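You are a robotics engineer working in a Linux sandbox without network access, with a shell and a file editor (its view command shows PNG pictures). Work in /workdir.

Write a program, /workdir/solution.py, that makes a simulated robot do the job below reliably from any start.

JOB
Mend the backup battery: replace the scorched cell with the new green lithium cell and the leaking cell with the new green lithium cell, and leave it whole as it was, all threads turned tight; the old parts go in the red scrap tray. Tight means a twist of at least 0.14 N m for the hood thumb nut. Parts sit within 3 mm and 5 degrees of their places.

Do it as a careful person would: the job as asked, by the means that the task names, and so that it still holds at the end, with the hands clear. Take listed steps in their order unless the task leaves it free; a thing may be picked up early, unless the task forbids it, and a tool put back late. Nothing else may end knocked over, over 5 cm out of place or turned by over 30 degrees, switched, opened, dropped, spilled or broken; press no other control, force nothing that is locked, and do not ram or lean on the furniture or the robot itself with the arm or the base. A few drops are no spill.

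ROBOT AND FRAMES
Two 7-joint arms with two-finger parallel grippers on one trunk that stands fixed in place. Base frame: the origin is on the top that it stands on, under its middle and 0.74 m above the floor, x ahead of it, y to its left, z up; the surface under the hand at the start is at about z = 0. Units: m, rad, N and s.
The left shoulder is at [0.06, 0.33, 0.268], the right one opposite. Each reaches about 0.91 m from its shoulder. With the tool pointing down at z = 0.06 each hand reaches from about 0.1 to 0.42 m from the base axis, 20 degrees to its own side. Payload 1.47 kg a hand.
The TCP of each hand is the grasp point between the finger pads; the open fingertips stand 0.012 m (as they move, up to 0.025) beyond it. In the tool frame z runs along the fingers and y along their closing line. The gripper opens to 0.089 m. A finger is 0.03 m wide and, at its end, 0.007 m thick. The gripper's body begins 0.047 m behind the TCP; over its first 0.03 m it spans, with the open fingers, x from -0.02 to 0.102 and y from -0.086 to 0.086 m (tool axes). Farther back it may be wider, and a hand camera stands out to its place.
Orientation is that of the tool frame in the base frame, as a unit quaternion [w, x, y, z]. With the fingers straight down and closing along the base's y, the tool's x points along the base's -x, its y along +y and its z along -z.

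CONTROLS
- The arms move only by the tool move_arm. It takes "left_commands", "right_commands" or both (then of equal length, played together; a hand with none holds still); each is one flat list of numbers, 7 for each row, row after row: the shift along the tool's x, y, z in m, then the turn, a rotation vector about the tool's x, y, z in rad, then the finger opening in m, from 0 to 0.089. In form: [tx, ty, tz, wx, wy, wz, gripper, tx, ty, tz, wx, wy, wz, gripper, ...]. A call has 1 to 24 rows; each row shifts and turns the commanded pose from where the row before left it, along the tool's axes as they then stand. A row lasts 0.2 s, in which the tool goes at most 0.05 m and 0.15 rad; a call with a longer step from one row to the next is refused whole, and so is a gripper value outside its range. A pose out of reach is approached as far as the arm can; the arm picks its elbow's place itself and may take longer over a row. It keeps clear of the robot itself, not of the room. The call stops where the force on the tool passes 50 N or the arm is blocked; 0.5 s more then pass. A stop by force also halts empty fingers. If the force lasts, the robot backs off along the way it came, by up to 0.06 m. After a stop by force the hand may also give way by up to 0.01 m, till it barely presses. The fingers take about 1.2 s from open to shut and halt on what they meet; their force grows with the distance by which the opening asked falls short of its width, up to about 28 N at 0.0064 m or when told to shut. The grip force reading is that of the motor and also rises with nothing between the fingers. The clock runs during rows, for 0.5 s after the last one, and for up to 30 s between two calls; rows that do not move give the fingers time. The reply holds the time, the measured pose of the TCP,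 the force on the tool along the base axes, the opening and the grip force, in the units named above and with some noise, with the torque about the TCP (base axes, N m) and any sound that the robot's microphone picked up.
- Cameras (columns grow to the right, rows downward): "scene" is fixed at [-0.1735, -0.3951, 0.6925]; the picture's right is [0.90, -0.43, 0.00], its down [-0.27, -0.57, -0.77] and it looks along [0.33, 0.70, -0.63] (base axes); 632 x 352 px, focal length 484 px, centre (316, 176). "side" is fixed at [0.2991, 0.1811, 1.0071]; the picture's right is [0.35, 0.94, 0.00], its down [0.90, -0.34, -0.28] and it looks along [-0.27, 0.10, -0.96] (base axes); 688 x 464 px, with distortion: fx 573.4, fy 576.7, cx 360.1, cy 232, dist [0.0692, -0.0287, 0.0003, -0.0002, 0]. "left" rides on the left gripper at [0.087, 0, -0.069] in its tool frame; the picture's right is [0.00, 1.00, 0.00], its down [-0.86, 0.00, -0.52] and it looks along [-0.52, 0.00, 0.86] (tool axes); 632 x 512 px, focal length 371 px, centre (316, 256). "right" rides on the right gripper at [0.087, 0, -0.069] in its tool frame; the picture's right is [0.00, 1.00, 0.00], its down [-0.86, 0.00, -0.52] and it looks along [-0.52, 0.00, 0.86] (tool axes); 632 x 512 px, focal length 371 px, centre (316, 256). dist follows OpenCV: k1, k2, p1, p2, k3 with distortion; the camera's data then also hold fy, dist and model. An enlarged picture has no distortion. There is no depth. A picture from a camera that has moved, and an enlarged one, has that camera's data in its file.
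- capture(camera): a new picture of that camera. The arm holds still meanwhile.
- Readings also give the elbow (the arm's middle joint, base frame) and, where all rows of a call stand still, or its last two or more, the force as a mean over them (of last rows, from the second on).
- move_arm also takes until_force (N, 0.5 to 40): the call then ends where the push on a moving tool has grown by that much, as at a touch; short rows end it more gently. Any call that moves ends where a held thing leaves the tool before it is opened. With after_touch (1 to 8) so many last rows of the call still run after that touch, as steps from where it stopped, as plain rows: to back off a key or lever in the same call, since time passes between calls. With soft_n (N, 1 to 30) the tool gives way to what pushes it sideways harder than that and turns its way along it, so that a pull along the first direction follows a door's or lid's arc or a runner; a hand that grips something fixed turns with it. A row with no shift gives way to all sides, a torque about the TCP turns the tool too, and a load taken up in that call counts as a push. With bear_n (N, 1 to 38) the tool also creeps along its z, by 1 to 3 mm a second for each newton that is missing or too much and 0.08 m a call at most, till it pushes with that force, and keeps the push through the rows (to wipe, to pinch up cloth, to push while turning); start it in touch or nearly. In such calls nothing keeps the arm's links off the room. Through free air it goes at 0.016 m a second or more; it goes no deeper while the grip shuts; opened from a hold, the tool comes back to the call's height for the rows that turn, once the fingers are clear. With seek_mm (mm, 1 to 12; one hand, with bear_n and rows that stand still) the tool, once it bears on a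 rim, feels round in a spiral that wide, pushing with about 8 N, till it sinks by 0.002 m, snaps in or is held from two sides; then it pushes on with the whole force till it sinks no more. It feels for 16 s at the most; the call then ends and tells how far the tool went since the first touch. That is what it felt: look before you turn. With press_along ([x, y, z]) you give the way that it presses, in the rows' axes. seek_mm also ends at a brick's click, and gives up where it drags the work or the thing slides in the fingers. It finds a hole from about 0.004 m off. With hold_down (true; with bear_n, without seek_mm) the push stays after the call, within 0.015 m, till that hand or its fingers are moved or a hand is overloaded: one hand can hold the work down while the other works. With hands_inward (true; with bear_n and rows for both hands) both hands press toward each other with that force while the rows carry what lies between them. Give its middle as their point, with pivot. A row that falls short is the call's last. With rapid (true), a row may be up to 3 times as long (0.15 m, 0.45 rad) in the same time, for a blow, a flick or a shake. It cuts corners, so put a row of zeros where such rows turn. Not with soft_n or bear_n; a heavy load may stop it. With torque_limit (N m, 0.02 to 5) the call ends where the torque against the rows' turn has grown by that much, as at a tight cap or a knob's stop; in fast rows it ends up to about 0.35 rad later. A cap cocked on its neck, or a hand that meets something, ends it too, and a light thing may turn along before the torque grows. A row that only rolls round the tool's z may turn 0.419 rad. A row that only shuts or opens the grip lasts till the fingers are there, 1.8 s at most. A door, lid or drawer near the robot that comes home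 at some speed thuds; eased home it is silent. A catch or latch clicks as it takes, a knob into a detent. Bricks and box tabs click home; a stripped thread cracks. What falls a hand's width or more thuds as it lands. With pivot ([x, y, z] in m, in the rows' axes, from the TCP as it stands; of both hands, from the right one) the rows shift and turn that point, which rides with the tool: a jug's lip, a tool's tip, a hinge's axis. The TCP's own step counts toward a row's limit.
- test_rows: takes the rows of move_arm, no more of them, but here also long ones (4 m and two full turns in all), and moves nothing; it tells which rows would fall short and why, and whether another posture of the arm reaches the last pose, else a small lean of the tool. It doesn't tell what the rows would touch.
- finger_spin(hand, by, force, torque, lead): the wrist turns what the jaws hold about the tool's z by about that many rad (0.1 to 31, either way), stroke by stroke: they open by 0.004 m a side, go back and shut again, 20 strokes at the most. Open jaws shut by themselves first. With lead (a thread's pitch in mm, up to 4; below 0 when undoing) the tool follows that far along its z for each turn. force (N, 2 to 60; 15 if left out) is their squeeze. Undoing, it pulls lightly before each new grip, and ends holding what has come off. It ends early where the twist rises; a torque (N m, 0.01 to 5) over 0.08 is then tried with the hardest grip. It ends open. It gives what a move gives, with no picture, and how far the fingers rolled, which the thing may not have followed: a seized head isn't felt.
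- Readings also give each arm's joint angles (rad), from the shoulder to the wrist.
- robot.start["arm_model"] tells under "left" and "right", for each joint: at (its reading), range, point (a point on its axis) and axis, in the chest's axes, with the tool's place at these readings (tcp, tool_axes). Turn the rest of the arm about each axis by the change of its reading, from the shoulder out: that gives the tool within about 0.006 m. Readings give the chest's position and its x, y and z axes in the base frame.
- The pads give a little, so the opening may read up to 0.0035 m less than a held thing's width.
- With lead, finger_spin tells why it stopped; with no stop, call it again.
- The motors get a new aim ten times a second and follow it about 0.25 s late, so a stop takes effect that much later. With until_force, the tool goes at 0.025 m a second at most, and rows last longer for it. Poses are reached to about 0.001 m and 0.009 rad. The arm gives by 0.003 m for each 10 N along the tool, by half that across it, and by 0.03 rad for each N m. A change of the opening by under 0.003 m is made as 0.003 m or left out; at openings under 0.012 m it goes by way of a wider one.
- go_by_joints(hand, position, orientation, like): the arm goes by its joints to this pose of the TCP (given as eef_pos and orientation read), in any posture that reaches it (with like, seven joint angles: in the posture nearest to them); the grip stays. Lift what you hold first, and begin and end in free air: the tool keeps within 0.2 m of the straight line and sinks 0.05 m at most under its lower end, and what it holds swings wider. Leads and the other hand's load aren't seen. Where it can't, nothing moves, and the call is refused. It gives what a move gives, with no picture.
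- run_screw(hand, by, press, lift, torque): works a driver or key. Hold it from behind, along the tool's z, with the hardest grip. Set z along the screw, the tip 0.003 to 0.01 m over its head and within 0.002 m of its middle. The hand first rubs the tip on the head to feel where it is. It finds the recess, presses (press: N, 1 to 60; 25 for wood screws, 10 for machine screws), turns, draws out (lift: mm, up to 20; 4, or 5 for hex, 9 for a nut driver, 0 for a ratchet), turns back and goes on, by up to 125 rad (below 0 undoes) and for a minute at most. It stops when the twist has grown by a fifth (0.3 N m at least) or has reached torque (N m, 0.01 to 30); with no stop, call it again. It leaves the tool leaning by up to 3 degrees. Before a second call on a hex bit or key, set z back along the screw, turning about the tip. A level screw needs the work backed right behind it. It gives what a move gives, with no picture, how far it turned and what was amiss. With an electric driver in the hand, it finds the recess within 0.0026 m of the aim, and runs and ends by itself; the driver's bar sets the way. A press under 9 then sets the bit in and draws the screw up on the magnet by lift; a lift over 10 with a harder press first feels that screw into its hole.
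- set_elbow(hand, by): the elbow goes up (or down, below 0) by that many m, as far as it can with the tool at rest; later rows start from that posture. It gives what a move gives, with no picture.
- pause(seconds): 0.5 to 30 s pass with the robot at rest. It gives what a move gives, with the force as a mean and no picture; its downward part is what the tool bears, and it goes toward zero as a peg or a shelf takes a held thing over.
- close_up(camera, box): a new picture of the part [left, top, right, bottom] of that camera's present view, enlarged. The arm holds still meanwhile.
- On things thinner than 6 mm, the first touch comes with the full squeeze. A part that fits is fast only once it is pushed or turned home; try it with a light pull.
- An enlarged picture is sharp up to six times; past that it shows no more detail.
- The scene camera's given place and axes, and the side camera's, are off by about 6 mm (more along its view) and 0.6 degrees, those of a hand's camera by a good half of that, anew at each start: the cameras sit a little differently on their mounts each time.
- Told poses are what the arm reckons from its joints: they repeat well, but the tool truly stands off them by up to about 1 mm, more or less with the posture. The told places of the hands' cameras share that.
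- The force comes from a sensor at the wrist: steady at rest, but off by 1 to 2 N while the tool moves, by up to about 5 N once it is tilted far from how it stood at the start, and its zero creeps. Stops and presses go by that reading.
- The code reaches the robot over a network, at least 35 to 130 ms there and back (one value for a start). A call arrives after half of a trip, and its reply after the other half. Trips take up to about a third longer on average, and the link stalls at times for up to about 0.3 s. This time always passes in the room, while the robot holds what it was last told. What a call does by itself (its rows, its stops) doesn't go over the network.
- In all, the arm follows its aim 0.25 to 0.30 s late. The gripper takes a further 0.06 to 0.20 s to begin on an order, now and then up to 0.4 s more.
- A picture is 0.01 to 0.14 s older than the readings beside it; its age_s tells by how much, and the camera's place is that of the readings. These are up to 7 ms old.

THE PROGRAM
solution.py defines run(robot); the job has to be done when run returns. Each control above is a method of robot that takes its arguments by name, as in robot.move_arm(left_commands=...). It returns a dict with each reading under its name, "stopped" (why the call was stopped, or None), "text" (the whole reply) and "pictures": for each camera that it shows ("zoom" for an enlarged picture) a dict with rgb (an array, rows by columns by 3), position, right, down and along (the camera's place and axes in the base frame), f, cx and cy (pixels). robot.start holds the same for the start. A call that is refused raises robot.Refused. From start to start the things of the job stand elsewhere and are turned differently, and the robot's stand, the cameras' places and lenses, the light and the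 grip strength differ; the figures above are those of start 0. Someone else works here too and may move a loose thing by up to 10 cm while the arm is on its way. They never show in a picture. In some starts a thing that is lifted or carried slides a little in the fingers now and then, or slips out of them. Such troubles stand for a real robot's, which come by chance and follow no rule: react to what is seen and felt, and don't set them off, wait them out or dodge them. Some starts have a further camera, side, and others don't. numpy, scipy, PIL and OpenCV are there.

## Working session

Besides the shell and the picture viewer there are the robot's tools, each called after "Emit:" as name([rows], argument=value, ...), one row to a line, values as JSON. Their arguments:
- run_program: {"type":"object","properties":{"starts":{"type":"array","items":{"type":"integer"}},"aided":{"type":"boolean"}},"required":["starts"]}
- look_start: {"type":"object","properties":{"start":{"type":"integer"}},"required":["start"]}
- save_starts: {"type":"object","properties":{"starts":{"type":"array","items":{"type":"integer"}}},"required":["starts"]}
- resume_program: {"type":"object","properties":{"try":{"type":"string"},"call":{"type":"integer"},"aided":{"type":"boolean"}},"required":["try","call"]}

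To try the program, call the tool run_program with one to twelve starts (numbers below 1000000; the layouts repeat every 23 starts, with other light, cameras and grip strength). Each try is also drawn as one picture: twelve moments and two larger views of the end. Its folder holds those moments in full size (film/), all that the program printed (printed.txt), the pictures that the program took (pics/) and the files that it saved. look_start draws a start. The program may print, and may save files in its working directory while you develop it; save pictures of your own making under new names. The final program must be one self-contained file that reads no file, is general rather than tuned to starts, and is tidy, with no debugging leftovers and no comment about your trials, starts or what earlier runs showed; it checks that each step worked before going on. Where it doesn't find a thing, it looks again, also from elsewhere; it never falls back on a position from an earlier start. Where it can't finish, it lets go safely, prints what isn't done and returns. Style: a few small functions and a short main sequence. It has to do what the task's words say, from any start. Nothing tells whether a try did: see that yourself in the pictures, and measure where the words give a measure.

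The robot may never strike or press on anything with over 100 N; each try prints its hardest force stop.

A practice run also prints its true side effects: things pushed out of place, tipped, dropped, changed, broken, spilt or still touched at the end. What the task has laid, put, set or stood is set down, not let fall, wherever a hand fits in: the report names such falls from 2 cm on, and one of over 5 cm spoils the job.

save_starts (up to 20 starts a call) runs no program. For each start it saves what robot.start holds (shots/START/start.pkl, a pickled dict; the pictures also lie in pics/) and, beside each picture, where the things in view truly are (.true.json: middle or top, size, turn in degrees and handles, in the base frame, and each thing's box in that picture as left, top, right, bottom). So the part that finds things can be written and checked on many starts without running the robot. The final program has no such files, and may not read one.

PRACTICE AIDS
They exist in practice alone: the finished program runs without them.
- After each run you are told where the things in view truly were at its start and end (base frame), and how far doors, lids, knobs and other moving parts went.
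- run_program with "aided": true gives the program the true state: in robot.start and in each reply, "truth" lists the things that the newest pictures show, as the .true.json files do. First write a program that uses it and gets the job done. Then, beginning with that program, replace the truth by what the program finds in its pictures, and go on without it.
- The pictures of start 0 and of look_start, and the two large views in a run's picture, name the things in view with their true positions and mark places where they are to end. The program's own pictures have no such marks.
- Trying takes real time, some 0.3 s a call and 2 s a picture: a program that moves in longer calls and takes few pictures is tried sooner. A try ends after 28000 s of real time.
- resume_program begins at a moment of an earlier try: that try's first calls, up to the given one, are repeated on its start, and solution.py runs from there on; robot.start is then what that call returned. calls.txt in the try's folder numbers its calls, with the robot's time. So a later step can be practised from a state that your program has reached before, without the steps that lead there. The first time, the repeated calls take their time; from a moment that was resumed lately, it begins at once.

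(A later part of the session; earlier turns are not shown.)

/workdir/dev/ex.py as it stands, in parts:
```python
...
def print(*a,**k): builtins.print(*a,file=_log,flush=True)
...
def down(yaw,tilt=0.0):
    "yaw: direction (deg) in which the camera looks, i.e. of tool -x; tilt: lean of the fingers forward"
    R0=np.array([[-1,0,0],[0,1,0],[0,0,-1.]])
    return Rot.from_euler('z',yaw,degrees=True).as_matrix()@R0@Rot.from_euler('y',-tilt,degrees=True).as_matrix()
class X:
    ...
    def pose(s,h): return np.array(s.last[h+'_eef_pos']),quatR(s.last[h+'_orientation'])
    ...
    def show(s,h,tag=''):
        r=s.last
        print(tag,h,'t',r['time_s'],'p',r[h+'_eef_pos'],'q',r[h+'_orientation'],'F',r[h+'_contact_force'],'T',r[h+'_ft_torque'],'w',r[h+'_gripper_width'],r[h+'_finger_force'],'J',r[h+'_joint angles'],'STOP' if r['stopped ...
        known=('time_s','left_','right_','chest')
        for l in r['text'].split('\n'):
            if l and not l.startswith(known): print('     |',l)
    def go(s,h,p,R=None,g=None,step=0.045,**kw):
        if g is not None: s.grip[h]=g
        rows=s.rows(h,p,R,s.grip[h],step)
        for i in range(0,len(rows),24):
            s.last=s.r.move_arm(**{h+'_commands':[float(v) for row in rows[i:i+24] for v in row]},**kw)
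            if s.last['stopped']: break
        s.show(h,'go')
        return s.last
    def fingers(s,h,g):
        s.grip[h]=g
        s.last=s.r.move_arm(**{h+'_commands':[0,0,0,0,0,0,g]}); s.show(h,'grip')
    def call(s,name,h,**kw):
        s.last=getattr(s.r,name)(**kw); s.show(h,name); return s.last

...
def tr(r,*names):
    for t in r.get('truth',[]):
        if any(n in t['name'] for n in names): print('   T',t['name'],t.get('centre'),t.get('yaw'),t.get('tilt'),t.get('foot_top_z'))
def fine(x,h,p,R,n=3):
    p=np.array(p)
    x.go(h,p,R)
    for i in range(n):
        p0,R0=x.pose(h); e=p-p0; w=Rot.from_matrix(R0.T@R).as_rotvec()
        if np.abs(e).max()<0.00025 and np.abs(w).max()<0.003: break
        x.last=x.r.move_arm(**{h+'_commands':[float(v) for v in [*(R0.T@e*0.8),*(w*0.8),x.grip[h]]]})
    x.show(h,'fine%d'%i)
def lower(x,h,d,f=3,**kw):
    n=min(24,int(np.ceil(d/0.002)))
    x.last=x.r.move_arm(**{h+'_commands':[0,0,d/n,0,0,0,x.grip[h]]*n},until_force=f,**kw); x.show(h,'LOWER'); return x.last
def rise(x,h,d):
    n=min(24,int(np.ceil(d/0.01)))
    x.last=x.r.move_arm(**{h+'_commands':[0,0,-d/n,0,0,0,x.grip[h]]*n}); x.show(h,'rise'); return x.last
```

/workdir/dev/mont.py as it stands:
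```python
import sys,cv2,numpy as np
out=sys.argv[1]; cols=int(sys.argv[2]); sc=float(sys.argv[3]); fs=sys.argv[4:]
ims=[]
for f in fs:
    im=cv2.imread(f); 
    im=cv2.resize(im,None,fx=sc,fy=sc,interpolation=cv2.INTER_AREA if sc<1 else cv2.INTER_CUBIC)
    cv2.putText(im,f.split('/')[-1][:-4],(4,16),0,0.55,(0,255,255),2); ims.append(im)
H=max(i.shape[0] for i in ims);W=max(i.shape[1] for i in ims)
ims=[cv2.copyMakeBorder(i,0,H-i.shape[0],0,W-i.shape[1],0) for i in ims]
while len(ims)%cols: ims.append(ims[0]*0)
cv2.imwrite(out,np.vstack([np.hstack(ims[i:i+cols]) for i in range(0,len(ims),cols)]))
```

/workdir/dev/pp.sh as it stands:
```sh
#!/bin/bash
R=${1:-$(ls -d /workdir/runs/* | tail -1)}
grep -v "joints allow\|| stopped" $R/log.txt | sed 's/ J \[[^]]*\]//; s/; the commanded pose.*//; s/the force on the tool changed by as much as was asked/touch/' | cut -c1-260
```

```bash
cd /workdir; cat $(ls -d runs/* | tail -1)/log.txt | tr -d ',' | cut -c6-
```

```text
y1 [0.2815 0.1544 0.1207] [0.003 0.679 0.734 0.003] [1.054 -0.538 -0.412 2.834 -0.291 0.822 2.543]
y1 [0.2815 0.1544 0.1207] [0.003 0.679 0.734 0.003] [1.054 -0.538 -0.412 2.834 -0.291 0.822 2.543]
y1 [0.2829 0.1537 0.1207] [0.003 0.679 0.734 0.003] [1.056 -0.531 -0.414 2.831 -0.29 0.819 2.541]
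y1 [0.2828 0.1537 0.1208] [0.003 0.679 0.734 0.003] [1.056 -0.531 -0.414 2.831 -0.29 0.819 2.541]
y1 [0.2828 0.1537 0.1208] [0.003 0.679 0.734 0.003] [1.056 -0.531 -0.414 2.831 -0.29 0.819 2.541]
y1 [0.2837 0.1541 0.1205] [0.003 0.679 0.734 0.003] [1.054 -0.529 -0.415 2.829 -0.29 0.819 2.538]
y1 [0.2837 0.154 0.1205] [0.003 0.679 0.734 0.003] [1.054 -0.529 -0.415 2.829 -0.291 0.819 2.538]
y1 [0.2837 0.154 0.1205] [0.003 0.679 0.734 0.003] [1.054 -0.529 -0.415 2.829 -0.291 0.819 2.538]
y1 [0.2847 0.1545 0.1213] [0.003 0.679 0.734 0.003] [1.052 -0.529 -0.417 2.827 -0.291 0.82 2.536]
y1 [0.2847 0.1544 0.1213] [0.003 0.679 0.734 0.003] [1.052 -0.529 -0.417 2.827 -0.291 0.82 2.536]
y-1 [0.2847 0.1544 0.1213] [0.003 0.679 0.734 0.003] [1.052 -0.529 -0.417 2.827 -0.291 0.82 2.536]
y-1 [0.2847 0.1544 0.1213] [0.003 0.679 0.734 0.003] [1.052 -0.529 -0.417 2.827 -0.291 0.82 2.536]
y-1 [0.2837 0.1541 0.1211] [0.003 0.679 0.734 0.003] [1.054 -0.531 -0.414 2.829 -0.29 0.82 2.538]
y-1 [0.2837 0.1541 0.121] [0.003 0.679 0.734 0.003] [1.054 -0.531 -0.414 2.829 -0.29 0.82 2.538]
y-1 [0.2829 0.1539 0.1208] [0.003 0.679 0.734 0.003] [1.054 -0.531 -0.412 2.831 -0.29 0.82 2.539]
y-1 [0.2829 0.154 0.1208] [0.003 0.679 0.734 0.003] [1.054 -0.531 -0.412 2.831 -0.29 0.82 2.539]
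y-1 [0.2829 0.154 0.1208] [0.003 0.679 0.734 0.003] [1.054 -0.531 -0.412 2.831 -0.29 0.82 2.539]
y-1 [0.2817 0.1533 0.1206] [0.003 0.679 0.734 0.003] [1.054 -0.532 -0.41 2.833 -0.288 0.82 2.543]
y-1 [0.2818 0.1533 0.1206] [0.003 0.679 0.734 0.003] [1.054 -0.532 -0.41 2.833 -0.288 0.82 2.543]
y-1 [0.2804 0.1542 0.1204] [0.003 0.679 0.734 0.003] [1.052 -0.539 -0.407 2.836 -0.29 0.822 2.545]
z1 [0.2803 0.1539 0.1216] [0.003 0.679 0.734 0.003] [1.052 -0.541 -0.407 2.836 -0.288 0.826 2.545]
z1 [0.2804 0.1538 0.1216] [0.003 0.679 0.734 0.003] [1.052 -0.541 -0.407 2.834 -0.288 0.826 2.545]
z1 [0.2804 0.1538 0.1216] [0.003 0.679 0.734 0.003] [1.052 -0.541 -0.407 2.834 -0.288 0.826 2.545]
z1 [0.2805 0.1539 0.1223] [0.003 0.679 0.734 0.003] [1.052 -0.543 -0.405 2.834 -0.288 0.829 2.545]
z1 [0.2805 0.154 0.1222] [0.003 0.679 0.734 0.003] [1.052 -0.543 -0.405 2.834 -0.288 0.829 2.545]
z1 [0.2804 0.1541 0.1232] [0.003 0.679 0.734 0.003] [1.052 -0.545 -0.405 2.833 -0.288 0.833 2.545]
z1 [0.2804 0.1542 0.1231] [0.003 0.679 0.734 0.003] [1.052 -0.545 -0.405 2.833 -0.288 0.833 2.545]
z1 [0.2803 0.1538 0.124] [0.003 0.679 0.734 0.003] [1.052 -0.548 -0.403 2.831 -0.286 0.836 2.545]
z-1 [0.2803 0.1539 0.1239] [0.003 0.679 0.734 0.003] [1.052 -0.548 -0.403 2.831 -0.286 0.836 2.545]
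z-1 [0.2805 0.1541 0.1227] [0.003 0.679 0.734 0.003] [1.052 -0.543 -0.403 2.833 -0.288 0.831 2.543]
z-1 [0.2805 0.1541 0.1228] [0.003 0.679 0.734 0.003] [1.052 -0.545 -0.403 2.833 -0.288 0.831 2.543]
z-1 [0.2805 0.1541 0.1228] [0.003 0.679 0.734 0.003] [1.052 -0.545 -0.403 2.833 -0.288 0.831 2.543]
z-1 [0.2806 0.154 0.1215] [0.003 0.679 0.734 0.003] [1.051 -0.539 -0.405 2.834 -0.288 0.826 2.543]
z-1 [0.2806 0.154 0.1217] [0.003 0.679 0.734 0.003] [1.051 -0.541 -0.405 2.836 -0.288 0.826 2.543]
z-1 [0.2806 0.154 0.1216] [0.003 0.679 0.734 0.003] [1.051 -0.541 -0.405 2.834 -0.288 0.826 2.543]
z-1 [0.2804 0.154 0.1203] [0.003 0.679 0.734 0.003] [1.051 -0.538 -0.405 2.836 -0.288 0.82 2.543]
up [0.2811 0.1539 0.1409] [0.003 0.679 0.734 0.003] [1.044 -0.586 -0.38 2.803 -0.274 0.902 2.539]
dn [0.2807 0.1539 0.1208] [0.003 0.679 0.734 0.003] [1.038 -0.536 -0.391 2.836 -0.278 0.82 2.536]
up [0.2809 0.154 0.1408] [0.003 0.679 0.734 0.003] [1.054 -0.588 -0.393 2.803 -0.281 0.906 2.546]
dn [0.2811 0.1543 0.1208] [0.002 0.679 0.734 0.003] [1.049 -0.536 -0.403 2.834 -0.284 0.822 2.539]
up [0.281 0.154 0.1412] [0.002 0.68 0.733 0.003] [1.042 -0.585 -0.38 2.801 -0.271 0.906 2.536]
dn [0.2814 0.1536 0.1204] [0.001 0.679 0.734 0.003] [1.038 -0.527 -0.391 2.831 -0.274 0.82 2.531]
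up [0.2809 0.1541 0.1405] [0.001 0.68 0.733 0.004] [1.052 -0.586 -0.389 2.801 -0.278 0.908 2.543]
dn [0.2807 0.154 0.1204] [0.001 0.68 0.733 0.003] [1.047 -0.532 -0.401 2.833 -0.281 0.826 2.538]
```

```bash
cd /workdir; cat > solution.py <<'E'
import sys,os
sys.path.insert(0,'/workdir/dev')
from ex import *
def zoom(robot,h,box=[166,230,466,473]): return robot.close_up(camera=h,box=box)
def run(robot):
    x=X(robot); L='left'; x.grip[L]=0.0
    for dx,dy in ((0.0015,0),(-0.001,0.0015)):
        fine(x,L,[0.28+dx,0.1533+dy,0.1],down(274),1)
        lower(x,L,0.03)
        x.call('move_arm',L,left_commands=[0]*7*3,bear_n=5,seek_mm=3); tr(robot.capture(camera=L),'base')
        if dy==0: rise(x,L,0.1-x.pose(L)[0][2])
    x.fingers(L,0.03)
    x.go(L,[0.28,0.153,0.17],down(274))
    x.go(L,[0.29,0.45,0.17],down(280),0.04); tr(robot.capture(camera=L),'board')
    x.go(L,[0.291,0.469,0.1],down(280),0.04)
    fine(x,L,[0.291,0.469,0.029],down(280))
    x.fingers(L,0)
    x.go(L,[0.29,0.46,0.17],down(280))
    x.go(L,[0.277,0.198,0.17],down(274))
    for dx,dy,da in ((0,0,0),(0.0007,0,0),(0.0014,0,0),(-0.0007,0,0),(-0.0014,0,0),(0,0.0007,0),(0,0.0014,0),(0,-0.0007,0),(0,-0.0014,0),(0,0,0)):
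        fine(x,L,[0.277+dx,0.198+dy,0.139],down(274+da))
        if dx==dy==0: zoom(robot,L,[236,20,396,150])
        lower(x,L,0.012); tr(robot.capture(camera=L),'base','board')
        rise(x,L,0.139-x.pose(L)[0][2])
E
```

```text
(no output)
```

Emit:
resume_program(try="009_start10", call=170, aided=true)

```text
start 10: the program ran to its end; ended at 673 s after 95 calls; force stops 0; side effects: none; picture: runs/011_start10/film.png
truly, at the start (base frame, m): backup battery base middle [0.278, 0.198, 0.054], turned -88.0 degrees; green lithium cell middle [0.276, 0.243, 0.043], turned -88.0 degrees; green lithium cell middle [0.232, 0.414, 0.033], turned 15.0 degrees; green lithium cell middle [0.279, 0.183, 0.043], turned -88.0 degrees; green lithium cell middle [0.183, 0.368, 0.033], turned 21.0 degrees; red contact board middle [0.278, 0.198, 0.083], turned -88.0 degrees; grey battery hood middle [0.278, 0.198, 0.082], turned -88.0 degrees; hood thumb nut middle [0.275, 0.272, 0.1], turned -88.0 degrees; hood thumb nut middle [0.281, 0.124, 0.1], turned -88.0 degrees; scorched cell middle [0.277, 0.213, 0.043], turned -88.0 degrees; leaking cell middle [0.28, 0.153, 0.043], turned -88.0 degrees; red scrap tray top [0.197, 0.024, 0.004], turned 101.0 degrees; blue cloth middle [0.43, 0.525, 0.022], its own corners [[0.35, 0.565, 0.009], [0.375, 0.535, 0.001], [0.477, 0.426, 0.001], [0.423, 0.607, 0.006]], 21% lying open; battery leaflet middle [0.491, 0.161, 0.133], turned -98.0 degrees; new cell holder middle [0.166, 0.469, 0.01], turned -98.0 degrees; teal t-shirt middle [0.479, -0.183, 0.035], its own corners (two of the hem, then the upper outer ends) [[0.56, -0.187, 0.002], [0.484, -0.206, 0.001], [0.463, -0.084, 0.001], [0.54, -0.256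, 0.003]], the middle of its top edge [0.387, -0.13, 0.002], 17% lying open
truly, at the end (base frame, m): backup battery base middle [0.273, 0.197, 0.054], turned -89.0 degrees; green lithium cell middle [0.272, 0.242, 0.043], turned -89.0 degrees; green lithium cell middle [0.273, 0.152, 0.043], turned 21.0 degrees; green lithium cell middle [0.273, 0.182, 0.043], turned -89.0 degrees; green lithium cell middle [0.183, 0.368, 0.033], turned 21.0 degrees; red contact board middle [0.287, 0.465, 0.008], turned -80.0 degrees; grey battery hood middle [0.22, 0.6, 0.012], turned 0.0 degrees; hood thumb nut middle [0.34, 0.33, 0.007], turned -22.0 degrees; hood thumb nut middle [0.33, 0.04, 0.007], turned -47.0 degrees; scorched cell middle [0.273, 0.212, 0.043], turned -89.0 degrees; leaking cell middle [0.197, 0.043, 0.037], turned -139.0 degrees; red scrap tray top [0.197, 0.024, 0.004], turned 101.0 degrees; six pole terminal middle [0.188, 0.302, 0.011], turned -92.0 degrees; battery leaflet middle [0.491, 0.161, 0.133], turned -98.0 degrees; red scrap tray middle [0.197, 0.024, 0.014], turned -79.0 degrees; new cell holder middle [0.166, 0.469, 0.01], turned -98.0 degrees
```

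```bash
cd /workdir; dev/pp.sh |  grep -v "^go\|^rise\|^fine" | sed 's/ T \[[^]]*\] w / w /; s/backup battery//; s/red contact//; s/stopped in row//';  R=$(ls -d /workdir/runs/* | tail -1); tail -1 $R/calls.txt;  python3 dev/mont.py /tmp/a.png 3 0.8 $(ls $R/pics/*zoom.png | tail -2) $(ls $R/pics/*left.png | tail -1)
```

```text
LOWER left t 567.5 p [0.2818, 0.1532, 0.0958] q [-0.003, 0.683, 0.731, 0.0] F [-0.6, 0.2, -0.1] w 0.0175 28.0 STOP  4 (left hand): touch
move_arm left t 571.8 p [0.2799, 0.1535, 0.0786] q [-0.002, 0.683, 0.731, 0.001] F [0.1, -0.3, 0.6] w 0.0175 27.7 STOP  3 (left hand): it sank and bears again, or is held from two sides
     | the left tool went since the first touch: [-0.0016, 0.0001, -0.0167]
   T  base [0.277, 0.198, 0.054] -86.0 0 [0.0, 0.107]
LOWER left t 577.0 p [0.2796, 0.1541, 0.0883] q [0.002, 0.683, 0.731, -0.001] F [0.3, -1.8, -1.0] w 0.0175 27.7 STOP  8 (left hand): touch
move_arm left t 595.3 p [0.2748, 0.1534, 0.0785] q [-0.007, 0.672, 0.74, -0.004] F [1.0, 2.8, 5.3] w 0.0175 27.8  
     | the left tool went since the first touch: [-0.0051, -0.001, -0.0003]
   T  base [0.273, 0.197, 0.054] -89.0 0 [0.0, 0.107]
grip left t 597.0 p [0.2746, 0.1537, 0.0785] q [-0.007, 0.672, 0.74, -0.004] F [-0.3, 0.3, -0.1] w 0.0295 0.1  
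   T  board [0.291, 0.469, 0.008] -80.0 0 [0.0, 0.016]
grip left t 606.6 p [0.2914, 0.469, 0.0292] q [-0.004, 0.644, 0.765, -0.002] F [-0.2, 0.2, 0.0] w 0.0221 27.9  
LOWER left t 615.4 p [0.2776, 0.1974, 0.1272] q [0.001, 0.684, 0.73, 0.001] F [-0.4, 0.3, 0.1] w 0.0 23.2  
   T  base [0.273, 0.197, 0.054] -89.0 0 [0.0, 0.107]
   T  board [0.287, 0.465, 0.008] -80.0 0 [0.0, 0.016]
LOWER left t 621.8 p [0.2776, 0.1978, 0.1272] q [-0.004, 0.681, 0.732, -0.001] F [-0.2, 0.2, 0.2] w 0.0 22.8  
   T  base [0.273, 0.197, 0.054] -89.0 0 [0.0, 0.107]
   T  board [0.287, 0.465, 0.008] -80.0 0 [0.0, 0.016]
LOWER left t 628.1 p [0.2788, 0.1979, 0.1267] q [-0.001, 0.681, 0.732, -0.003] F [-0.2, 0.2, 0.1] w 0.0 22.8  
   T  base [0.273, 0.197, 0.054] -89.0 0 [0.0, 0.107]
   T  board [0.287, 0.465, 0.008] -80.0 0 [0.0, 0.016]
LOWER left t 634.4 p [0.2765, 0.1979, 0.1267] q [0.001, 0.682, 0.732, 0.001] F [-0.2, 0.0, 0.0] w 0.0 23.0  
   T  base [0.273, 0.197, 0.054] -89.0 0 [0.0, 0.107]
   T  board [0.287, 0.465, 0.008] -80.0 0 [0.0, 0.016]
LOWER left t 640.7 p [0.2756, 0.1977, 0.1276] q [-0.003, 0.681, 0.732, 0.004] F [-0.4, 0.2, 0.0] w 0.0 22.9  
   T  base [0.273, 0.197, 0.054] -89.0 0 [0.0, 0.107]
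   T  board [0.287, 0.465, 0.008] -80.0 0 [0.0, 0.016]
LOWER left t 647.0 p [0.2771, 0.1989, 0.1274] q [-0.001, 0.682, 0.732, -0.002] F [-0.3, 0.2, 0.1] w 0.0 22.6  
   T  base [0.273, 0.197, 0.054] -89.0 0 [0.0, 0.107]
   T  board [0.287, 0.465, 0.008] -80.0 0 [0.0, 0.016]
LOWER left t 653.3 p [0.2773, 0.1999, 0.127] q [-0.001, 0.683, 0.73, 0.001] F [-0.3, 0.2, 0.0] w 0.0 22.7  
   T  base [0.273, 0.197, 0.054] -89.0 0 [0.0, 0.107]
   T  board [0.287, 0.465, 0.008] -80.0 0 [0.0, 0.016]
LOWER left t 659.6 p [0.2775, 0.1972, 0.1274] q [-0.001, 0.683, 0.73, 0.001] F [-0.2, 0.2, 0.2] w 0.0 22.8  
   T  base [0.273, 0.197, 0.054] -89.0 0 [0.0, 0.107]
   T  board [0.287, 0.465, 0.008] -80.0 0 [0.0, 0.016]
LOWER left t 665.9 p [0.2769, 0.1964, 0.127] q [0.001, 0.682, 0.731, -0.002] F [-0.3, 0.2, 0.0] w 0.0 22.6  
   T  base [0.273, 0.197, 0.054] -89.0 0 [0.0, 0.107]
   T  board [0.287, 0.465, 0.008] -80.0 0 [0.0, 0.016]
LOWER left t 672.2 p [0.2772, 0.1976, 0.1271] q [-0.001, 0.682, 0.731, 0.001] F [-0.3, 0.1, 0.1] w 0.0 22.6  
   T  base [0.273, 0.197, 0.054] -89.0 0 [0.0, 0.107]
   T  board [0.287, 0.465, 0.008] -80.0 0 [0.0, 0.016]
265 673.4 s move_arm
```

View /tmp/a.png

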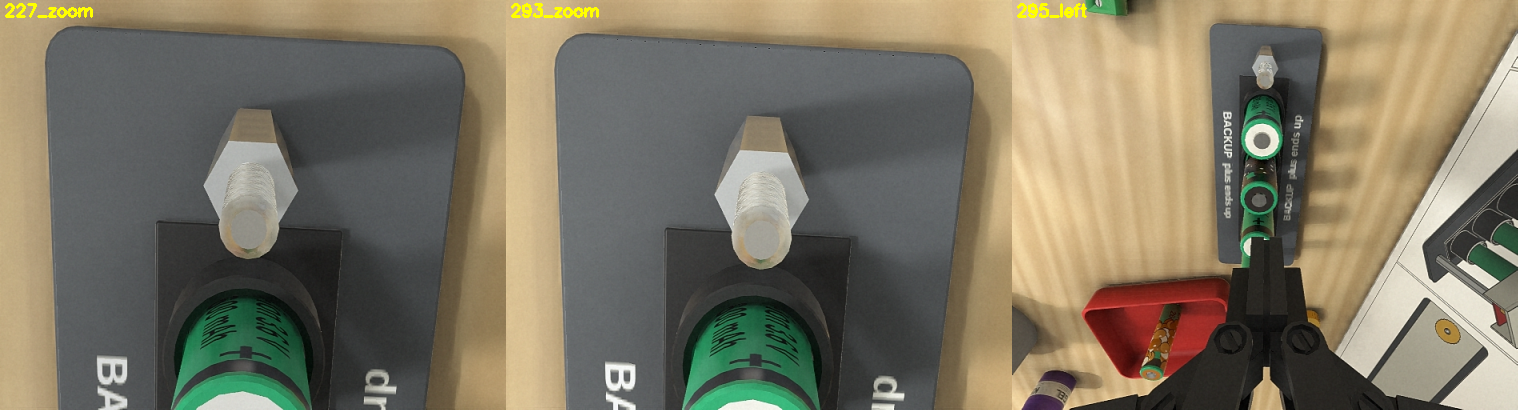

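```bash
cd /workdir; grep -v "joints allow" runs/011_start10/log.txt | grep -A5 "grip left t 606" | sed 's/ J \[[^]]*\]//' | cut -c1-330; grep "60[0-9]\.[0-9] s" runs/011_start10/calls.txt | tr '\n' ';'
```

```text
grip left t 606.6 p [0.2914, 0.469, 0.0292] q [-0.004, 0.644, 0.765, -0.002] F [-0.2, 0.2, 0.0] T [-0.06, -0.02, 0.0] w 0.0221 27.9  
go left t 608.2 p [0.2895, 0.4592, 0.168] q [0.002, 0.642, 0.767, 0.002] F [-0.1, 0.1, -0.1] T [-0.03, -0.02, -0.01] w 0.0 22.8 STOP stopped in row 4 (left hand): the held thing left the tool; the commanded pose is now the measured one
     | stopped in row 4 (left hand): the held thing left the tool; the commanded pose is now the measured one
go left t 610.2 p [0.2762, 0.1977, 0.1699] q [-0.001, 0.681, 0.732, 0.003] F [-0.2, 0.3, -0.1] T [-0.05, -0.04, -0.02] w 0.0 23.1  
go left t 611.0 p [0.2772, 0.198, 0.1383] q [-0.003, 0.684, 0.73, -0.002] F [-0.3, 0.2, -0.1] T [-0.05, -0.03, 0.0] w 0.0 22.7  
fine2 left t 613.5 p [0.2776, 0.1976, 0.1392] q [0.0, 0.683, 0.731, 0.0] F [0.1, 0.2, 0.1] T [-0.06, -0.03, -0.01] w 0.0 23.1  
184 600.3 s move_arm;185 600.4 s capture;186 601.6 s move_arm;187 602.6 s move_arm;188 603.5 s move_arm;189 604.4 s move_arm;190 605.2 s move_arm;191 606.6 s move_arm;192 608.2 s move_arm;
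```

```bash
cd /workdir; cat > solution.py <<'E'
import sys,os
sys.path.insert(0,'/workdir/dev')
from ex import *
def zoom(robot,h,box=[166,230,466,473]): return robot.close_up(camera=h,box=box)
def run(robot):
    x=X(robot); L='left'; x.grip[L]=0.0
    for k in range(3):
        for z in (0.04,0.06,0.08,0.11,0.17):
            r=x.go(L,[0.2914,0.469,z],down(280),step=0.01)
            if r['stopped']: break
        if not r['stopped']: break
        x.fingers(L,0.04)
        r=robot.capture(camera=L); tr(r,'board')
        b=[t for t in r['truth'] if 'board' in t['name']][0]
        fine(x,L,[*b['centre'][:2],0.029],down(b['yaw'])); x.fingers(L,0)
    tr(robot.capture(camera=L),'board')
    x.go(L,[0.273,0.197,0.17],down(271))
    for dx,dy,da in ((0,0,0),(0.0007,0,0),(0.0014,0,0),(-0.0007,0,0),(-0.0014,0,0),(0,0.0007,0),(0,0.0014,0),(0,-0.0007,0),(0,-0.0014,0),(0,0,0)):
        fine(x,L,[0.273+dx,0.197+dy,0.139],down(271+da))
        if dx==dy==0: zoom(robot,L,[236,20,396,150])
        lower(x,L,0.012); tr(robot.capture(camera=L),'base','board')
        rise(x,L,0.139-x.pose(L)[0][2])
E
```

```text
(no output)
```

Emit:
resume_program(try="011_start10", call=191, aided=true)

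```text
start 10: the program ran to its end; ended at 673 s after 76 calls; force stops 0; side effects: bb board is still touched; picture: runs/012_start10/film.png
truly, at the start (base frame, m): backup battery base middle [0.278, 0.198, 0.054], turned -88.0 degrees; green lithium cell middle [0.276, 0.243, 0.043], turned -88.0 degrees; green lithium cell middle [0.232, 0.414, 0.033], turned 15.0 degrees; green lithium cell middle [0.279, 0.183, 0.043], turned -88.0 degrees; green lithium cell middle [0.183, 0.368, 0.033], turned 21.0 degrees; red contact board middle [0.278, 0.198, 0.083], turned -88.0 degrees; grey battery hood middle [0.278, 0.198, 0.082], turned -88.0 degrees; hood thumb nut middle [0.275, 0.272, 0.1], turned -88.0 degrees; hood thumb nut middle [0.281, 0.124, 0.1], turned -88.0 degrees; scorched cell middle [0.277, 0.213, 0.043], turned -88.0 degrees; leaking cell middle [0.28, 0.153, 0.043], turned -88.0 degrees; red scrap tray top [0.197, 0.024, 0.004], turned 101.0 degrees; blue cloth middle [0.43, 0.525, 0.022], its own corners [[0.35, 0.565, 0.009], [0.375, 0.535, 0.001], [0.477, 0.426, 0.001], [0.423, 0.607, 0.006]], 21% lying open; battery leaflet middle [0.491, 0.161, 0.133], turned -98.0 degrees; new cell holder middle [0.166, 0.469, 0.01], turned -98.0 degrees; teal t-shirt middle [0.479, -0.183, 0.035], its own corners (two of the hem, then the upper outer ends) [[0.56, -0.187, 0.002], [0.484, -0.206, 0.001], [0.463, -0.084, 0.001], [0.54, -0.256, 0.003]], the middle of its top edge [0.387, -0.13, 0.002], 17% lying open
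truly, at the end (base frame, m): backup battery base middle [0.273, 0.198, 0.054], turned -89.0 degrees; green lithium cell middle [0.272, 0.243, 0.043], turned -89.0 degrees; green lithium cell middle [0.273, 0.153, 0.043], turned 21.0 degrees; green lithium cell middle [0.273, 0.183, 0.043], turned -89.0 degrees; green lithium cell middle [0.183, 0.368, 0.033], turned 21.0 degrees; red contact board middle [0.272, 0.198, 0.118], turned -88.0 degrees; grey battery hood middle [0.22, 0.6, 0.012], turned 0.0 degrees; hood thumb nut middle [0.34, 0.33, 0.007], turned -22.0 degrees; hood thumb nut middle [0.33, 0.04, 0.007], turned -47.0 degrees; scorched cell middle [0.272, 0.213, 0.043], turned -89.0 degrees; leaking cell middle [0.197, 0.043, 0.037], turned -139.0 degrees; red scrap tray top [0.197, 0.024, 0.004], turned 101.0 degrees; six pole terminal middle [0.188, 0.302, 0.011], turned -92.0 degrees; battery leaflet middle [0.491, 0.161, 0.133], turned -98.0 degrees; red scrap tray middle [0.197, 0.024, 0.014], turned -79.0 degrees; new cell holder middle [0.166, 0.469, 0.01], turned -98.0 degrees
```

```bash
cd /workdir; dev/pp.sh |  grep -v "^go[^S]*$\|^rise\|^fine" | sed 's/ T \[[^]]*\] w / w /; s/backup battery//; s/red contact//; s/stopped in row//' | tr '\n' ' ' | sed 's/LOWER/\nLOWER/g; s/  */ /g';  R=$(ls -d /workdir/runs/* | tail -1); tail -1 $R/calls.txt;  python3 dev/mont.py /tmp/a.png 3 0.8 $(ls $R/pics/*zoom.png | tail -2) $(ls $R/pics/*left.png | tail -1)
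```

```text
 T board [0.292, 0.469, 0.149] -80.0 0 [0.14, 0.157] 
LOWER left t 621.7 p [0.2744, 0.1964, 0.1361] q [-0.002, 0.701, 0.713, 0.001] F [-0.5, 0.1, 0.8] w 0.0221 28.0 STOP 4 (left hand): touch T base [0.273, 0.197, 0.054] -89.0 0 [0.0, 0.107] T board [0.274, 0.197, 0.115] -89.0 0 [0.107, 0.123] 
LOWER left t 627.4 p [0.2734, 0.1966, 0.1353] q [-0.001, 0.7, 0.714, 0.0] F [-1.5, 0.3, 0.0] w 0.0221 28.0 STOP 4 (left hand): touch T base [0.273, 0.197, 0.054] -89.0 0 [0.0, 0.107] T board [0.273, 0.197, 0.114] -89.0 0 [0.106, 0.122] 
LOWER left t 633.1 p [0.2749, 0.1966, 0.1361] q [-0.001, 0.701, 0.713, 0.0] F [-0.3, 0.4, 0.4] w 0.0221 27.8 STOP 4 (left hand): touch T base [0.273, 0.197, 0.054] -89.0 0 [0.0, 0.107] T board [0.275, 0.197, 0.115] -89.0 0 [0.107, 0.123] 
LOWER left t 639.3 p [0.2726, 0.1969, 0.1273] q [-0.001, 0.7, 0.714, -0.001] F [0.4, -0.3, -0.6] w 0.0221 27.8 T base [0.273, 0.197, 0.054] -89.0 0 [0.0, 0.107] T board [0.272, 0.198, 0.106] -89.0 0 [0.098, 0.114] 
LOWER left t 645.1 p [0.272, 0.1967, 0.1356] q [0.0, 0.701, 0.713, 0.0] F [0.6, 0.4, 0.0] w 0.0221 27.9 STOP 4 (left hand): touch T base [0.273, 0.197, 0.054] -89.0 0 [0.0, 0.107] T board [0.272, 0.197, 0.114] -89.0 0 [0.106, 0.123] 
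LOWER left t 651.2 p [0.2728, 0.1973, 0.1279] q [0.0, 0.701, 0.713, 0.0] F [-0.2, 0.2, -0.5] w 0.0221 27.8 T base [0.273, 0.197, 0.054] -89.0 0 [0.0, 0.107] T board [0.273, 0.198, 0.106] -89.0 0 [0.098, 0.115] 
LOWER left t 657.0 p [0.2725, 0.1977, 0.1356] q [0.001, 0.701, 0.713, -0.001] F [-0.4, -2.2, -1.1] w 0.0221 27.4 STOP 4 (left hand): touch T base [0.273, 0.198, 0.054] -89.0 0 [0.0, 0.107] T board [0.272, 0.198, 0.114] -89.0 1 [0.106, 0.123] 
LOWER left t 662.7 p [0.2736, 0.1961, 0.1356] q [-0.001, 0.701, 0.713, 0.001] F [-0.7, 0.4, 0.2] w 0.0221 27.8 STOP 4 (left hand): touch T base [0.273, 0.198, 0.054] -89.0 0 [0.0, 0.107] T board [0.273, 0.197, 0.114] -89.0 0 [0.106, 0.122] 
LOWER left t 668.2 p [0.2742, 0.1951, 0.1362] q [-0.001, 0.701, 0.713, 0.001] F [-0.3, 0.3, 0.5] w 0.0221 27.9 STOP 4 (left hand): touch T base [0.273, 0.198, 0.054] -89.0 0 [0.0, 0.107] T board [0.274, 0.196, 0.115] -89.0 0 [0.107, 0.123] 
LOWER left t 671.9 p [0.2723, 0.1974, 0.1269] q [0.002, 0.698, 0.716, -0.001] F [-0.1, 0.2, -0.3] w 0.0221 28.2 T base [0.273, 0.198, 0.054] -89.0 0 [0.0, 0.107] T board [0.273, 0.198, 0.106] -89.0 1 [0.097, 0.114] 267 673.0 s move_arm
```

View /tmp/a.png

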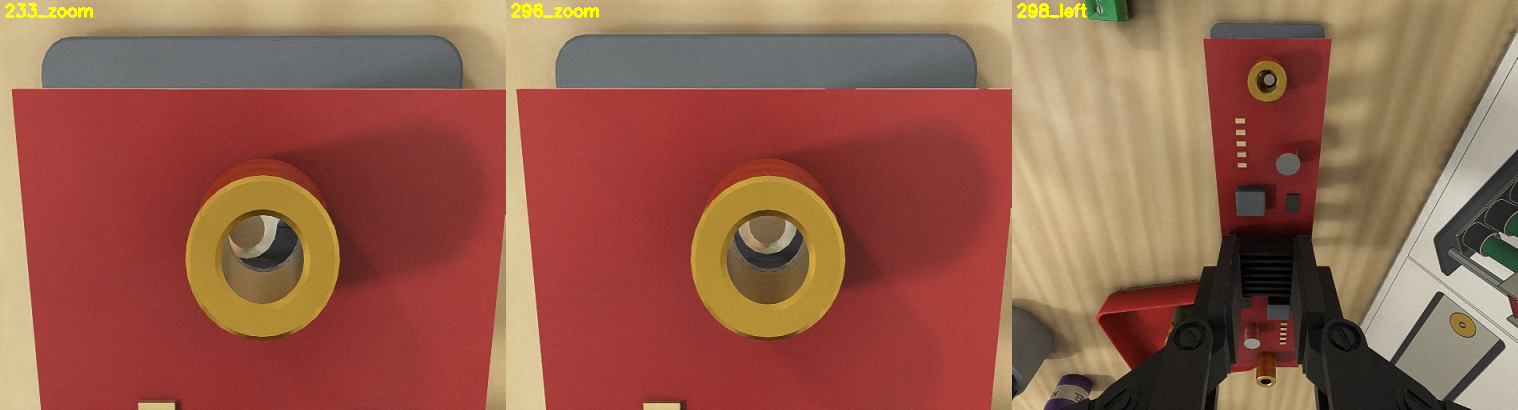

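```bash
cd /workdir; cat > solution.py <<'E'
import sys,os
sys.path.insert(0,'/workdir/dev')
from ex import *
def zoom(robot,h,box=[166,230,466,473]): return robot.close_up(camera=h,box=box)
def run(robot):
    x=X(robot); L='left'; x.grip[L]=0.0
    fine(x,L,[0.2735,0.1965,0.139],down(271))
    lower(x,L,0.045,8); tr(robot.capture(camera=L),'base','board')
    if x.pose(L)[0][2]>0.13:
        x.call('move_arm',L,left_commands=[0]*7*3,bear_n=5,seek_mm=2); tr(robot.capture(camera=L),'base','board')
    x.fingers(L,0.034)
    x.go(L,[0.273,0.197,0.2],down(271),0.07); tr(robot.capture(camera=L),'base','board')
    x.go(L,[0.3,0.45,0.2],down(300))
    x.go(L,[0.22,0.6,0.2],down(0))
    fine(x,L,[0.22,0.6,0.029],down(0)); x.fingers(L,0)
    x.go(L,[0.22,0.6,0.2],down(0))
    x.go(L,[0.3,0.45,0.2],down(300))
    r=x.go(L,[0.273,0.197,0.2],down(271))
    fine(x,L,[0.2738,0.1965,0.118],down(271)); zoom(robot,L,[236,40,396,170])
    lower(x,L,0.025,8); tr(robot.capture(camera=L),'base','hood')
    if x.pose(L)[0][2]>0.108:
        zoom(robot,L,[236,40,396,170])
        x.call('move_arm',L,left_commands=[0]*7*3,bear_n=5,seek_mm=2); tr(robot.capture(camera=L),'base','hood')
    x.fingers(L,0.07)
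    x.go(L,[0.273,0.197,0.2],down(271)); tr(robot.capture(camera=L),'base','hood')
    x.go(L,[0.34,0.33,0.2],down(271),0.036)
    fine(x,L,[0.34,0.33,0.027],down(271)); x.fingers(L,0)
    x.go(L,[0.34,0.33,0.16],down(271))
    r=robot.capture(camera=L); b=[t for t in r['truth'] if 'base' in t['name']][0]
    a=np.radians(b['yaw']); c=np.array(b['centre'][:2])-0.074*np.array([np.cos(a),np.sin(a)]); print(c)
    x.go(L,[*c,0.16],down(271))
    fine(x,L,[*c,0.139],down(271)); zoom(robot,L)
    lower(x,L,0.02,4); tr(robot.capture(camera=L),'base','hood')
    if x.pose(L)[0][2]>0.131:
        x.call('move_arm',L,left_commands=[0]*7*3,bear_n=5,seek_mm=2); tr(robot.capture(camera=L),'base','hood')
E
```

```text
(no output)
```

Emit:
resume_program(try="012_start10", call=267, aided=true)

```text
start 10: the program ran to its end; ended at 730 s after 49 calls; force stops 0; side effects: bb nut0 is still touched; picture: runs/013_start10/film.png
truly, at the start (base frame, m): backup battery base middle [0.278, 0.198, 0.054], turned -88.0 degrees; green lithium cell middle [0.276, 0.243, 0.043], turned -88.0 degrees; green lithium cell middle [0.232, 0.414, 0.033], turned 15.0 degrees; green lithium cell middle [0.279, 0.183, 0.043], turned -88.0 degrees; green lithium cell middle [0.183, 0.368, 0.033], turned 21.0 degrees; red contact board middle [0.278, 0.198, 0.083], turned -88.0 degrees; grey battery hood middle [0.278, 0.198, 0.082], turned -88.0 degrees; hood thumb nut middle [0.275, 0.272, 0.1], turned -88.0 degrees; hood thumb nut middle [0.281, 0.124, 0.1], turned -88.0 degrees; scorched cell middle [0.277, 0.213, 0.043], turned -88.0 degrees; leaking cell middle [0.28, 0.153, 0.043], turned -88.0 degrees; red scrap tray top [0.197, 0.024, 0.004], turned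 101.0 degrees; blue cloth middle [0.43, 0.525, 0.022], its own corners [[0.35, 0.565, 0.009], [0.375, 0.535, 0.001], [0.477, 0.426, 0.001], [0.423, 0.607, 0.006]], 21% lying open; battery leaflet middle [0.491, 0.161, 0.133], turned -98.0 degrees; new cell holder middle [0.166, 0.469, 0.01], turned -98.0 degrees; teal t-shirt middle [0.479, -0.183, 0.035], its own corners (two of the hem, then the upper outer ends) [[0.56, -0.187, 0.002], [0.484, -0.206, 0.001], [0.463, -0.084, 0.001], [0.54, -0.256, 0.003]], the middle of its top edge [0.387, -0.13, 0.002], 17% lying open
truly, at the end (base frame, m): backup battery base middle [0.273, 0.198, 0.054], turned -89.0 degrees; green lithium cell middle [0.272, 0.243, 0.043], turned -89.0 degrees; green lithium cell middle [0.273, 0.153, 0.043], turned 21.0 degrees; green lithium cell middle [0.273, 0.183, 0.043], turned -89.0 degrees; green lithium cell middle [0.183, 0.368, 0.033], turned 21.0 degrees; red contact board middle [0.273, 0.198, 0.083], turned -89.0 degrees; grey battery hood middle [0.273, 0.197, 0.083], turned -89.0 degrees; hood thumb nut middle [0.272, 0.272, 0.105], turned -22.0 degrees; hood thumb nut middle [0.33, 0.04, 0.007], turned -47.0 degrees; scorched cell middle [0.272, 0.213, 0.043], turned -89.0 degrees; leaking cell middle [0.197, 0.043, 0.037], turned -139.0 degrees; red scrap tray top [0.197, 0.024, 0.004], turned 101.0 degrees; six pole terminal middle [0.188, 0.302, 0.011], turned -92.0 degrees; battery leaflet middle [0.491, 0.161, 0.133], turned -98.0 degrees; new cell holder middle [0.166, 0.469, 0.01], turned -98.0 degrees; red scrap tray middle [0.197, 0.024, 0.014], turned -79.0 degrees
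```

```bash
cd /workdir; dev/pp.sh |  grep -v "^go[^S]*$\|^rise\|^fine" | sed 's/backup battery//; s/red contact//; s/stopped in row//' | grep -v "0.007\] -";  R=$(ls -d /workdir/runs/* | tail -1); tail -1 $R/calls.txt;  python3 dev/mont.py /tmp/a.png 3 0.8 $(ls $R/pics/*zoom.png | tail -3)
```

```text
LOWER left t 682.2 p [0.2737, 0.1969, 0.1085] q [-0.001, 0.701, 0.713, -0.001] F [-2.4, 0.6, 0.3] T [-0.04, 0.0, -0.01] w 0.0221 28.2 STOP  17 (left hand): touch
   T  base [0.273, 0.198, 0.054] -89.0 0 [0.0, 0.107]
   T  board [0.273, 0.198, 0.083] -89.0 0 [0.075, 0.091]
grip left t 683.5 p [0.2741, 0.1965, 0.1092] q [0.002, 0.702, 0.713, -0.002] F [-0.4, 0.1, -0.1] T [-0.04, -0.06, -0.01] w 0.034 0.1  
   T  base [0.273, 0.198, 0.054] -89.0 0 [0.0, 0.107]
   T  board [0.273, 0.198, 0.083] -89.0 0 [0.075, 0.091]
grip left t 694.9 p [0.2205, 0.6, 0.0287] q [-0.002, 0.0, 1.0, 0.001] F [-0.3, 0.2, 0.3] T [-0.04, -0.09, -0.02] w 0.052 27.4  
LOWER left t 705.6 p [0.2748, 0.1969, 0.1157] q [0.001, 0.7, 0.715, 0.001] F [-1.1, 0.6, 0.8] T [0.02, -0.05, 0.04] w 0.052 26.9 STOP  4 (left hand): touch
   T  base [0.273, 0.198, 0.054] -89.0 0 [0.0, 0.107]
   T grey battery hood [0.275, 0.197, 0.098] -88.0 0 [0.087, 0.11]
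move_arm left t 710.0 p [0.2732, 0.1974, 0.0997] q [-0.001, 0.703, 0.711, -0.001] F [-0.5, 0.3, 0.6] T [-0.07, -0.06, -0.02] w 0.052 27.1 STOP  3 (left hand): it sank and bears again, or is held from two sides
     | the left tool went since the first touch: [-0.001, 0.0006, -0.0158]
   T  base [0.273, 0.198, 0.054] -89.0 0 [0.0, 0.107]
   T grey battery hood [0.273, 0.197, 0.083] -89.0 0 [0.071, 0.094]
grip left t 711.3 p [0.2732, 0.1974, 0.0997] q [-0.001, 0.703, 0.711, -0.001] F [-0.4, 0.1, 0.1] T [-0.03, -0.06, -0.01] w 0.0701 0.1  
   T  base [0.273, 0.198, 0.054] -89.0 0 [0.0, 0.107]
   T grey battery hood [0.273, 0.197, 0.083] -89.0 0 [0.071, 0.094]
grip left t 719.8 p [0.3399, 0.3303, 0.0272] q [0.0, 0.7, 0.714, 0.0] F [-0.6, 0.0, 0.4] T [-0.02, -0.09, -0.01] w 0.0204 27.3  
[0.27170852 0.27198873]
LOWER left t 727.2 p [0.272, 0.2717, 0.1334] q [0.001, 0.7, 0.714, 0.002] F [-1.2, 0.8, 0.4] T [-0.01, -0.08, -0.01] w 0.0204 28.3 STOP  5 (left hand): touch
   T  base [0.273, 0.198, 0.054] -89.0 0 [0.0, 0.107]
   T grey battery hood [0.273, 0.197, 0.083] -89.0 0 [0.071, 0.094]
   T hood thumb nut [0.272, 0.271, 0.113] -22.0 0 [0.106, 0.119]
move_arm left t 730.0 p [0.2716, 0.2725, 0.1259] q [0.001, 0.7, 0.714, 0.001] F [-0.5, -0.1, 0.4] T [-0.02, -0.08, 0.0] w 0.0204 27.5 STOP  3 (left hand): it sank and bears again, or is held from two sides
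     | the left tool went since the first touch: [-0.0007, 0.0006, -0.0074]
   T  base [0.273, 0.198, 0.054] -89.0 0 [0.0, 0.107]
   T grey battery hood [0.273, 0.197, 0.083] -89.0 0 [0.071, 0.094]
   T hood thumb nut [0.272, 0.272, 0.105] -22.0 0 [0.099, 0.112]
316 730.1 s capture
```

View /tmp/a.png

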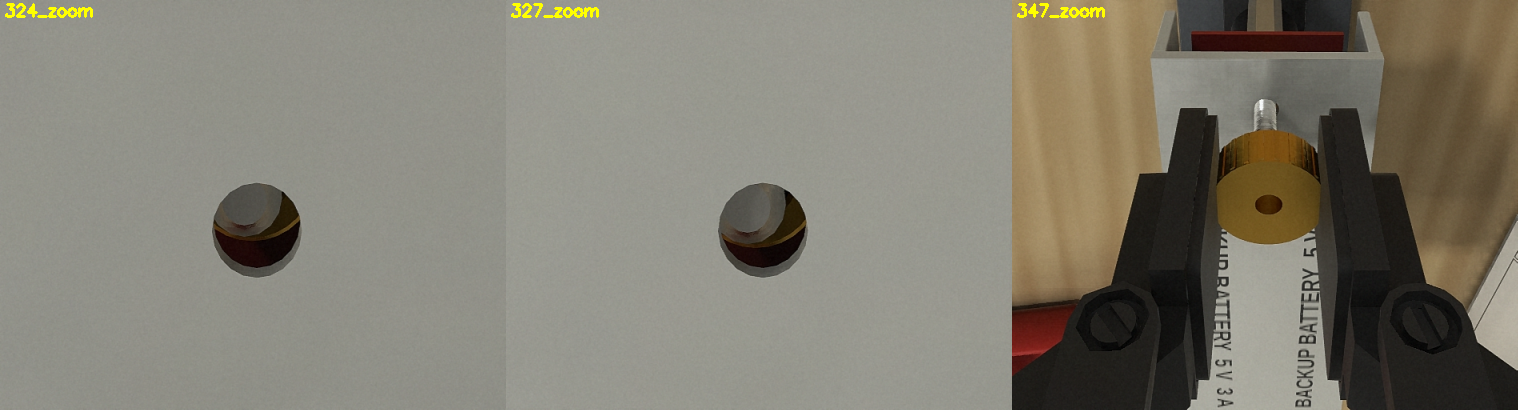

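```bash
cd /workdir; cat > solution.py <<'E'
import sys,os
sys.path.insert(0,'/workdir/dev')
from ex import *
def run(robot):
    x=X(robot); L='left'; x.grip[L]=0.0
    def roll(a,g,lead=0,step=0.4,**kw):
        n=int(np.ceil(abs(a)/step)); t=time.time()
        x.last=robot.move_arm(left_commands=[0,0,lead*a/n/6.283,0,0,a/n,g]*n,**kw); x.show(L,'roll %.1f (%.1fs)'%(a,time.time()-t)); return x.last
    for k in range(14):
        r=roll(3.6,0.0,0.0008,torque_limit=0.1)
        if k%3==0 or r['stopped']: tr(robot.capture(camera=L),'nut','base')
        if r['stopped']: break
        x.fingers(L,0.03); roll(-3.6,0.03); x.fingers(L,0.0)
    for k in range(8):
        roll(0.04,0.0); x.call('pause',L,seconds=0.5)
    tr(robot.capture(camera=L),'nut','base')
E
```

```text
(no output)
```

Emit:
resume_program(try="013_start10", call=316, aided=true)

```text
start 10: the program ran to its end; ended at 763 s after 19 calls; force stops 0; side effects: bb base is still touched; bb nut0 is still touched; picture: runs/014_start10/film.png
truly, at the start (base frame, m): backup battery base middle [0.278, 0.198, 0.054], turned -88.0 degrees; green lithium cell middle [0.276, 0.243, 0.043], turned -88.0 degrees; green lithium cell middle [0.232, 0.414, 0.033], turned 15.0 degrees; green lithium cell middle [0.279, 0.183, 0.043], turned -88.0 degrees; green lithium cell middle [0.183, 0.368, 0.033], turned 21.0 degrees; red contact board middle [0.278, 0.198, 0.083], turned -88.0 degrees; grey battery hood middle [0.278, 0.198, 0.082], turned -88.0 degrees; hood thumb nut middle [0.275, 0.272, 0.1], turned -88.0 degrees; hood thumb nut middle [0.281, 0.124, 0.1], turned -88.0 degrees; scorched cell middle [0.277, 0.213, 0.043], turned -88.0 degrees; leaking cell middle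 [0.28, 0.153, 0.043], turned -88.0 degrees; red scrap tray top [0.197, 0.024, 0.004], turned 101.0 degrees; blue cloth middle [0.43, 0.525, 0.022], its own corners [[0.35, 0.565, 0.009], [0.375, 0.535, 0.001], [0.477, 0.426, 0.001], [0.423, 0.607, 0.006]], 21% lying open; battery leaflet middle [0.491, 0.161, 0.133], turned -98.0 degrees; new cell holder middle [0.166, 0.469, 0.01], turned -98.0 degrees; teal t-shirt middle [0.479, -0.183, 0.035], its own corners (two of the hem, then the upper outer ends) [[0.56, -0.187, 0.002], [0.484, -0.206, 0.001], [0.463, -0.084, 0.001], [0.54, -0.256, 0.003]], the middle of its top edge [0.387, -0.13, 0.002], 17% lying open
truly, at the end (base frame, m): backup battery base middle [0.27, 0.203, 0.054], turned -96.0 degrees; green lithium cell middle [0.275, 0.247, 0.043], turned -96.0 degrees; green lithium cell middle [0.266, 0.158, 0.043], turned 14.0 degrees; green lithium cell middle [0.269, 0.188, 0.043], turned -95.0 degrees; green lithium cell middle [0.183, 0.368, 0.033], turned 21.0 degrees; red contact board middle [0.27, 0.202, 0.083], turned -96.0 degrees; grey battery hood middle [0.27, 0.203, 0.083], turned -96.0 degrees; hood thumb nut middle [0.265, 0.277, 0.103], turned -154.0 degrees; hood thumb nut middle [0.33, 0.04, 0.007], turned -47.0 degrees; scorched cell middle [0.272, 0.217, 0.043], turned -96.0 degrees; leaking cell middle [0.197, 0.043, 0.037], turned -139.0 degrees; red scrap tray top [0.197, 0.024, 0.004], turned 101.0 degrees; six pole terminal middle [0.188, 0.302, 0.011], turned -92.0 degrees; battery leaflet middle [0.491, 0.161, 0.133], turned -98.0 degrees; new cell holder middle [0.166, 0.469, 0.01], turned -98.0 degrees; red scrap tray middle [0.197, 0.024, 0.014], turned -79.0 degrees
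```

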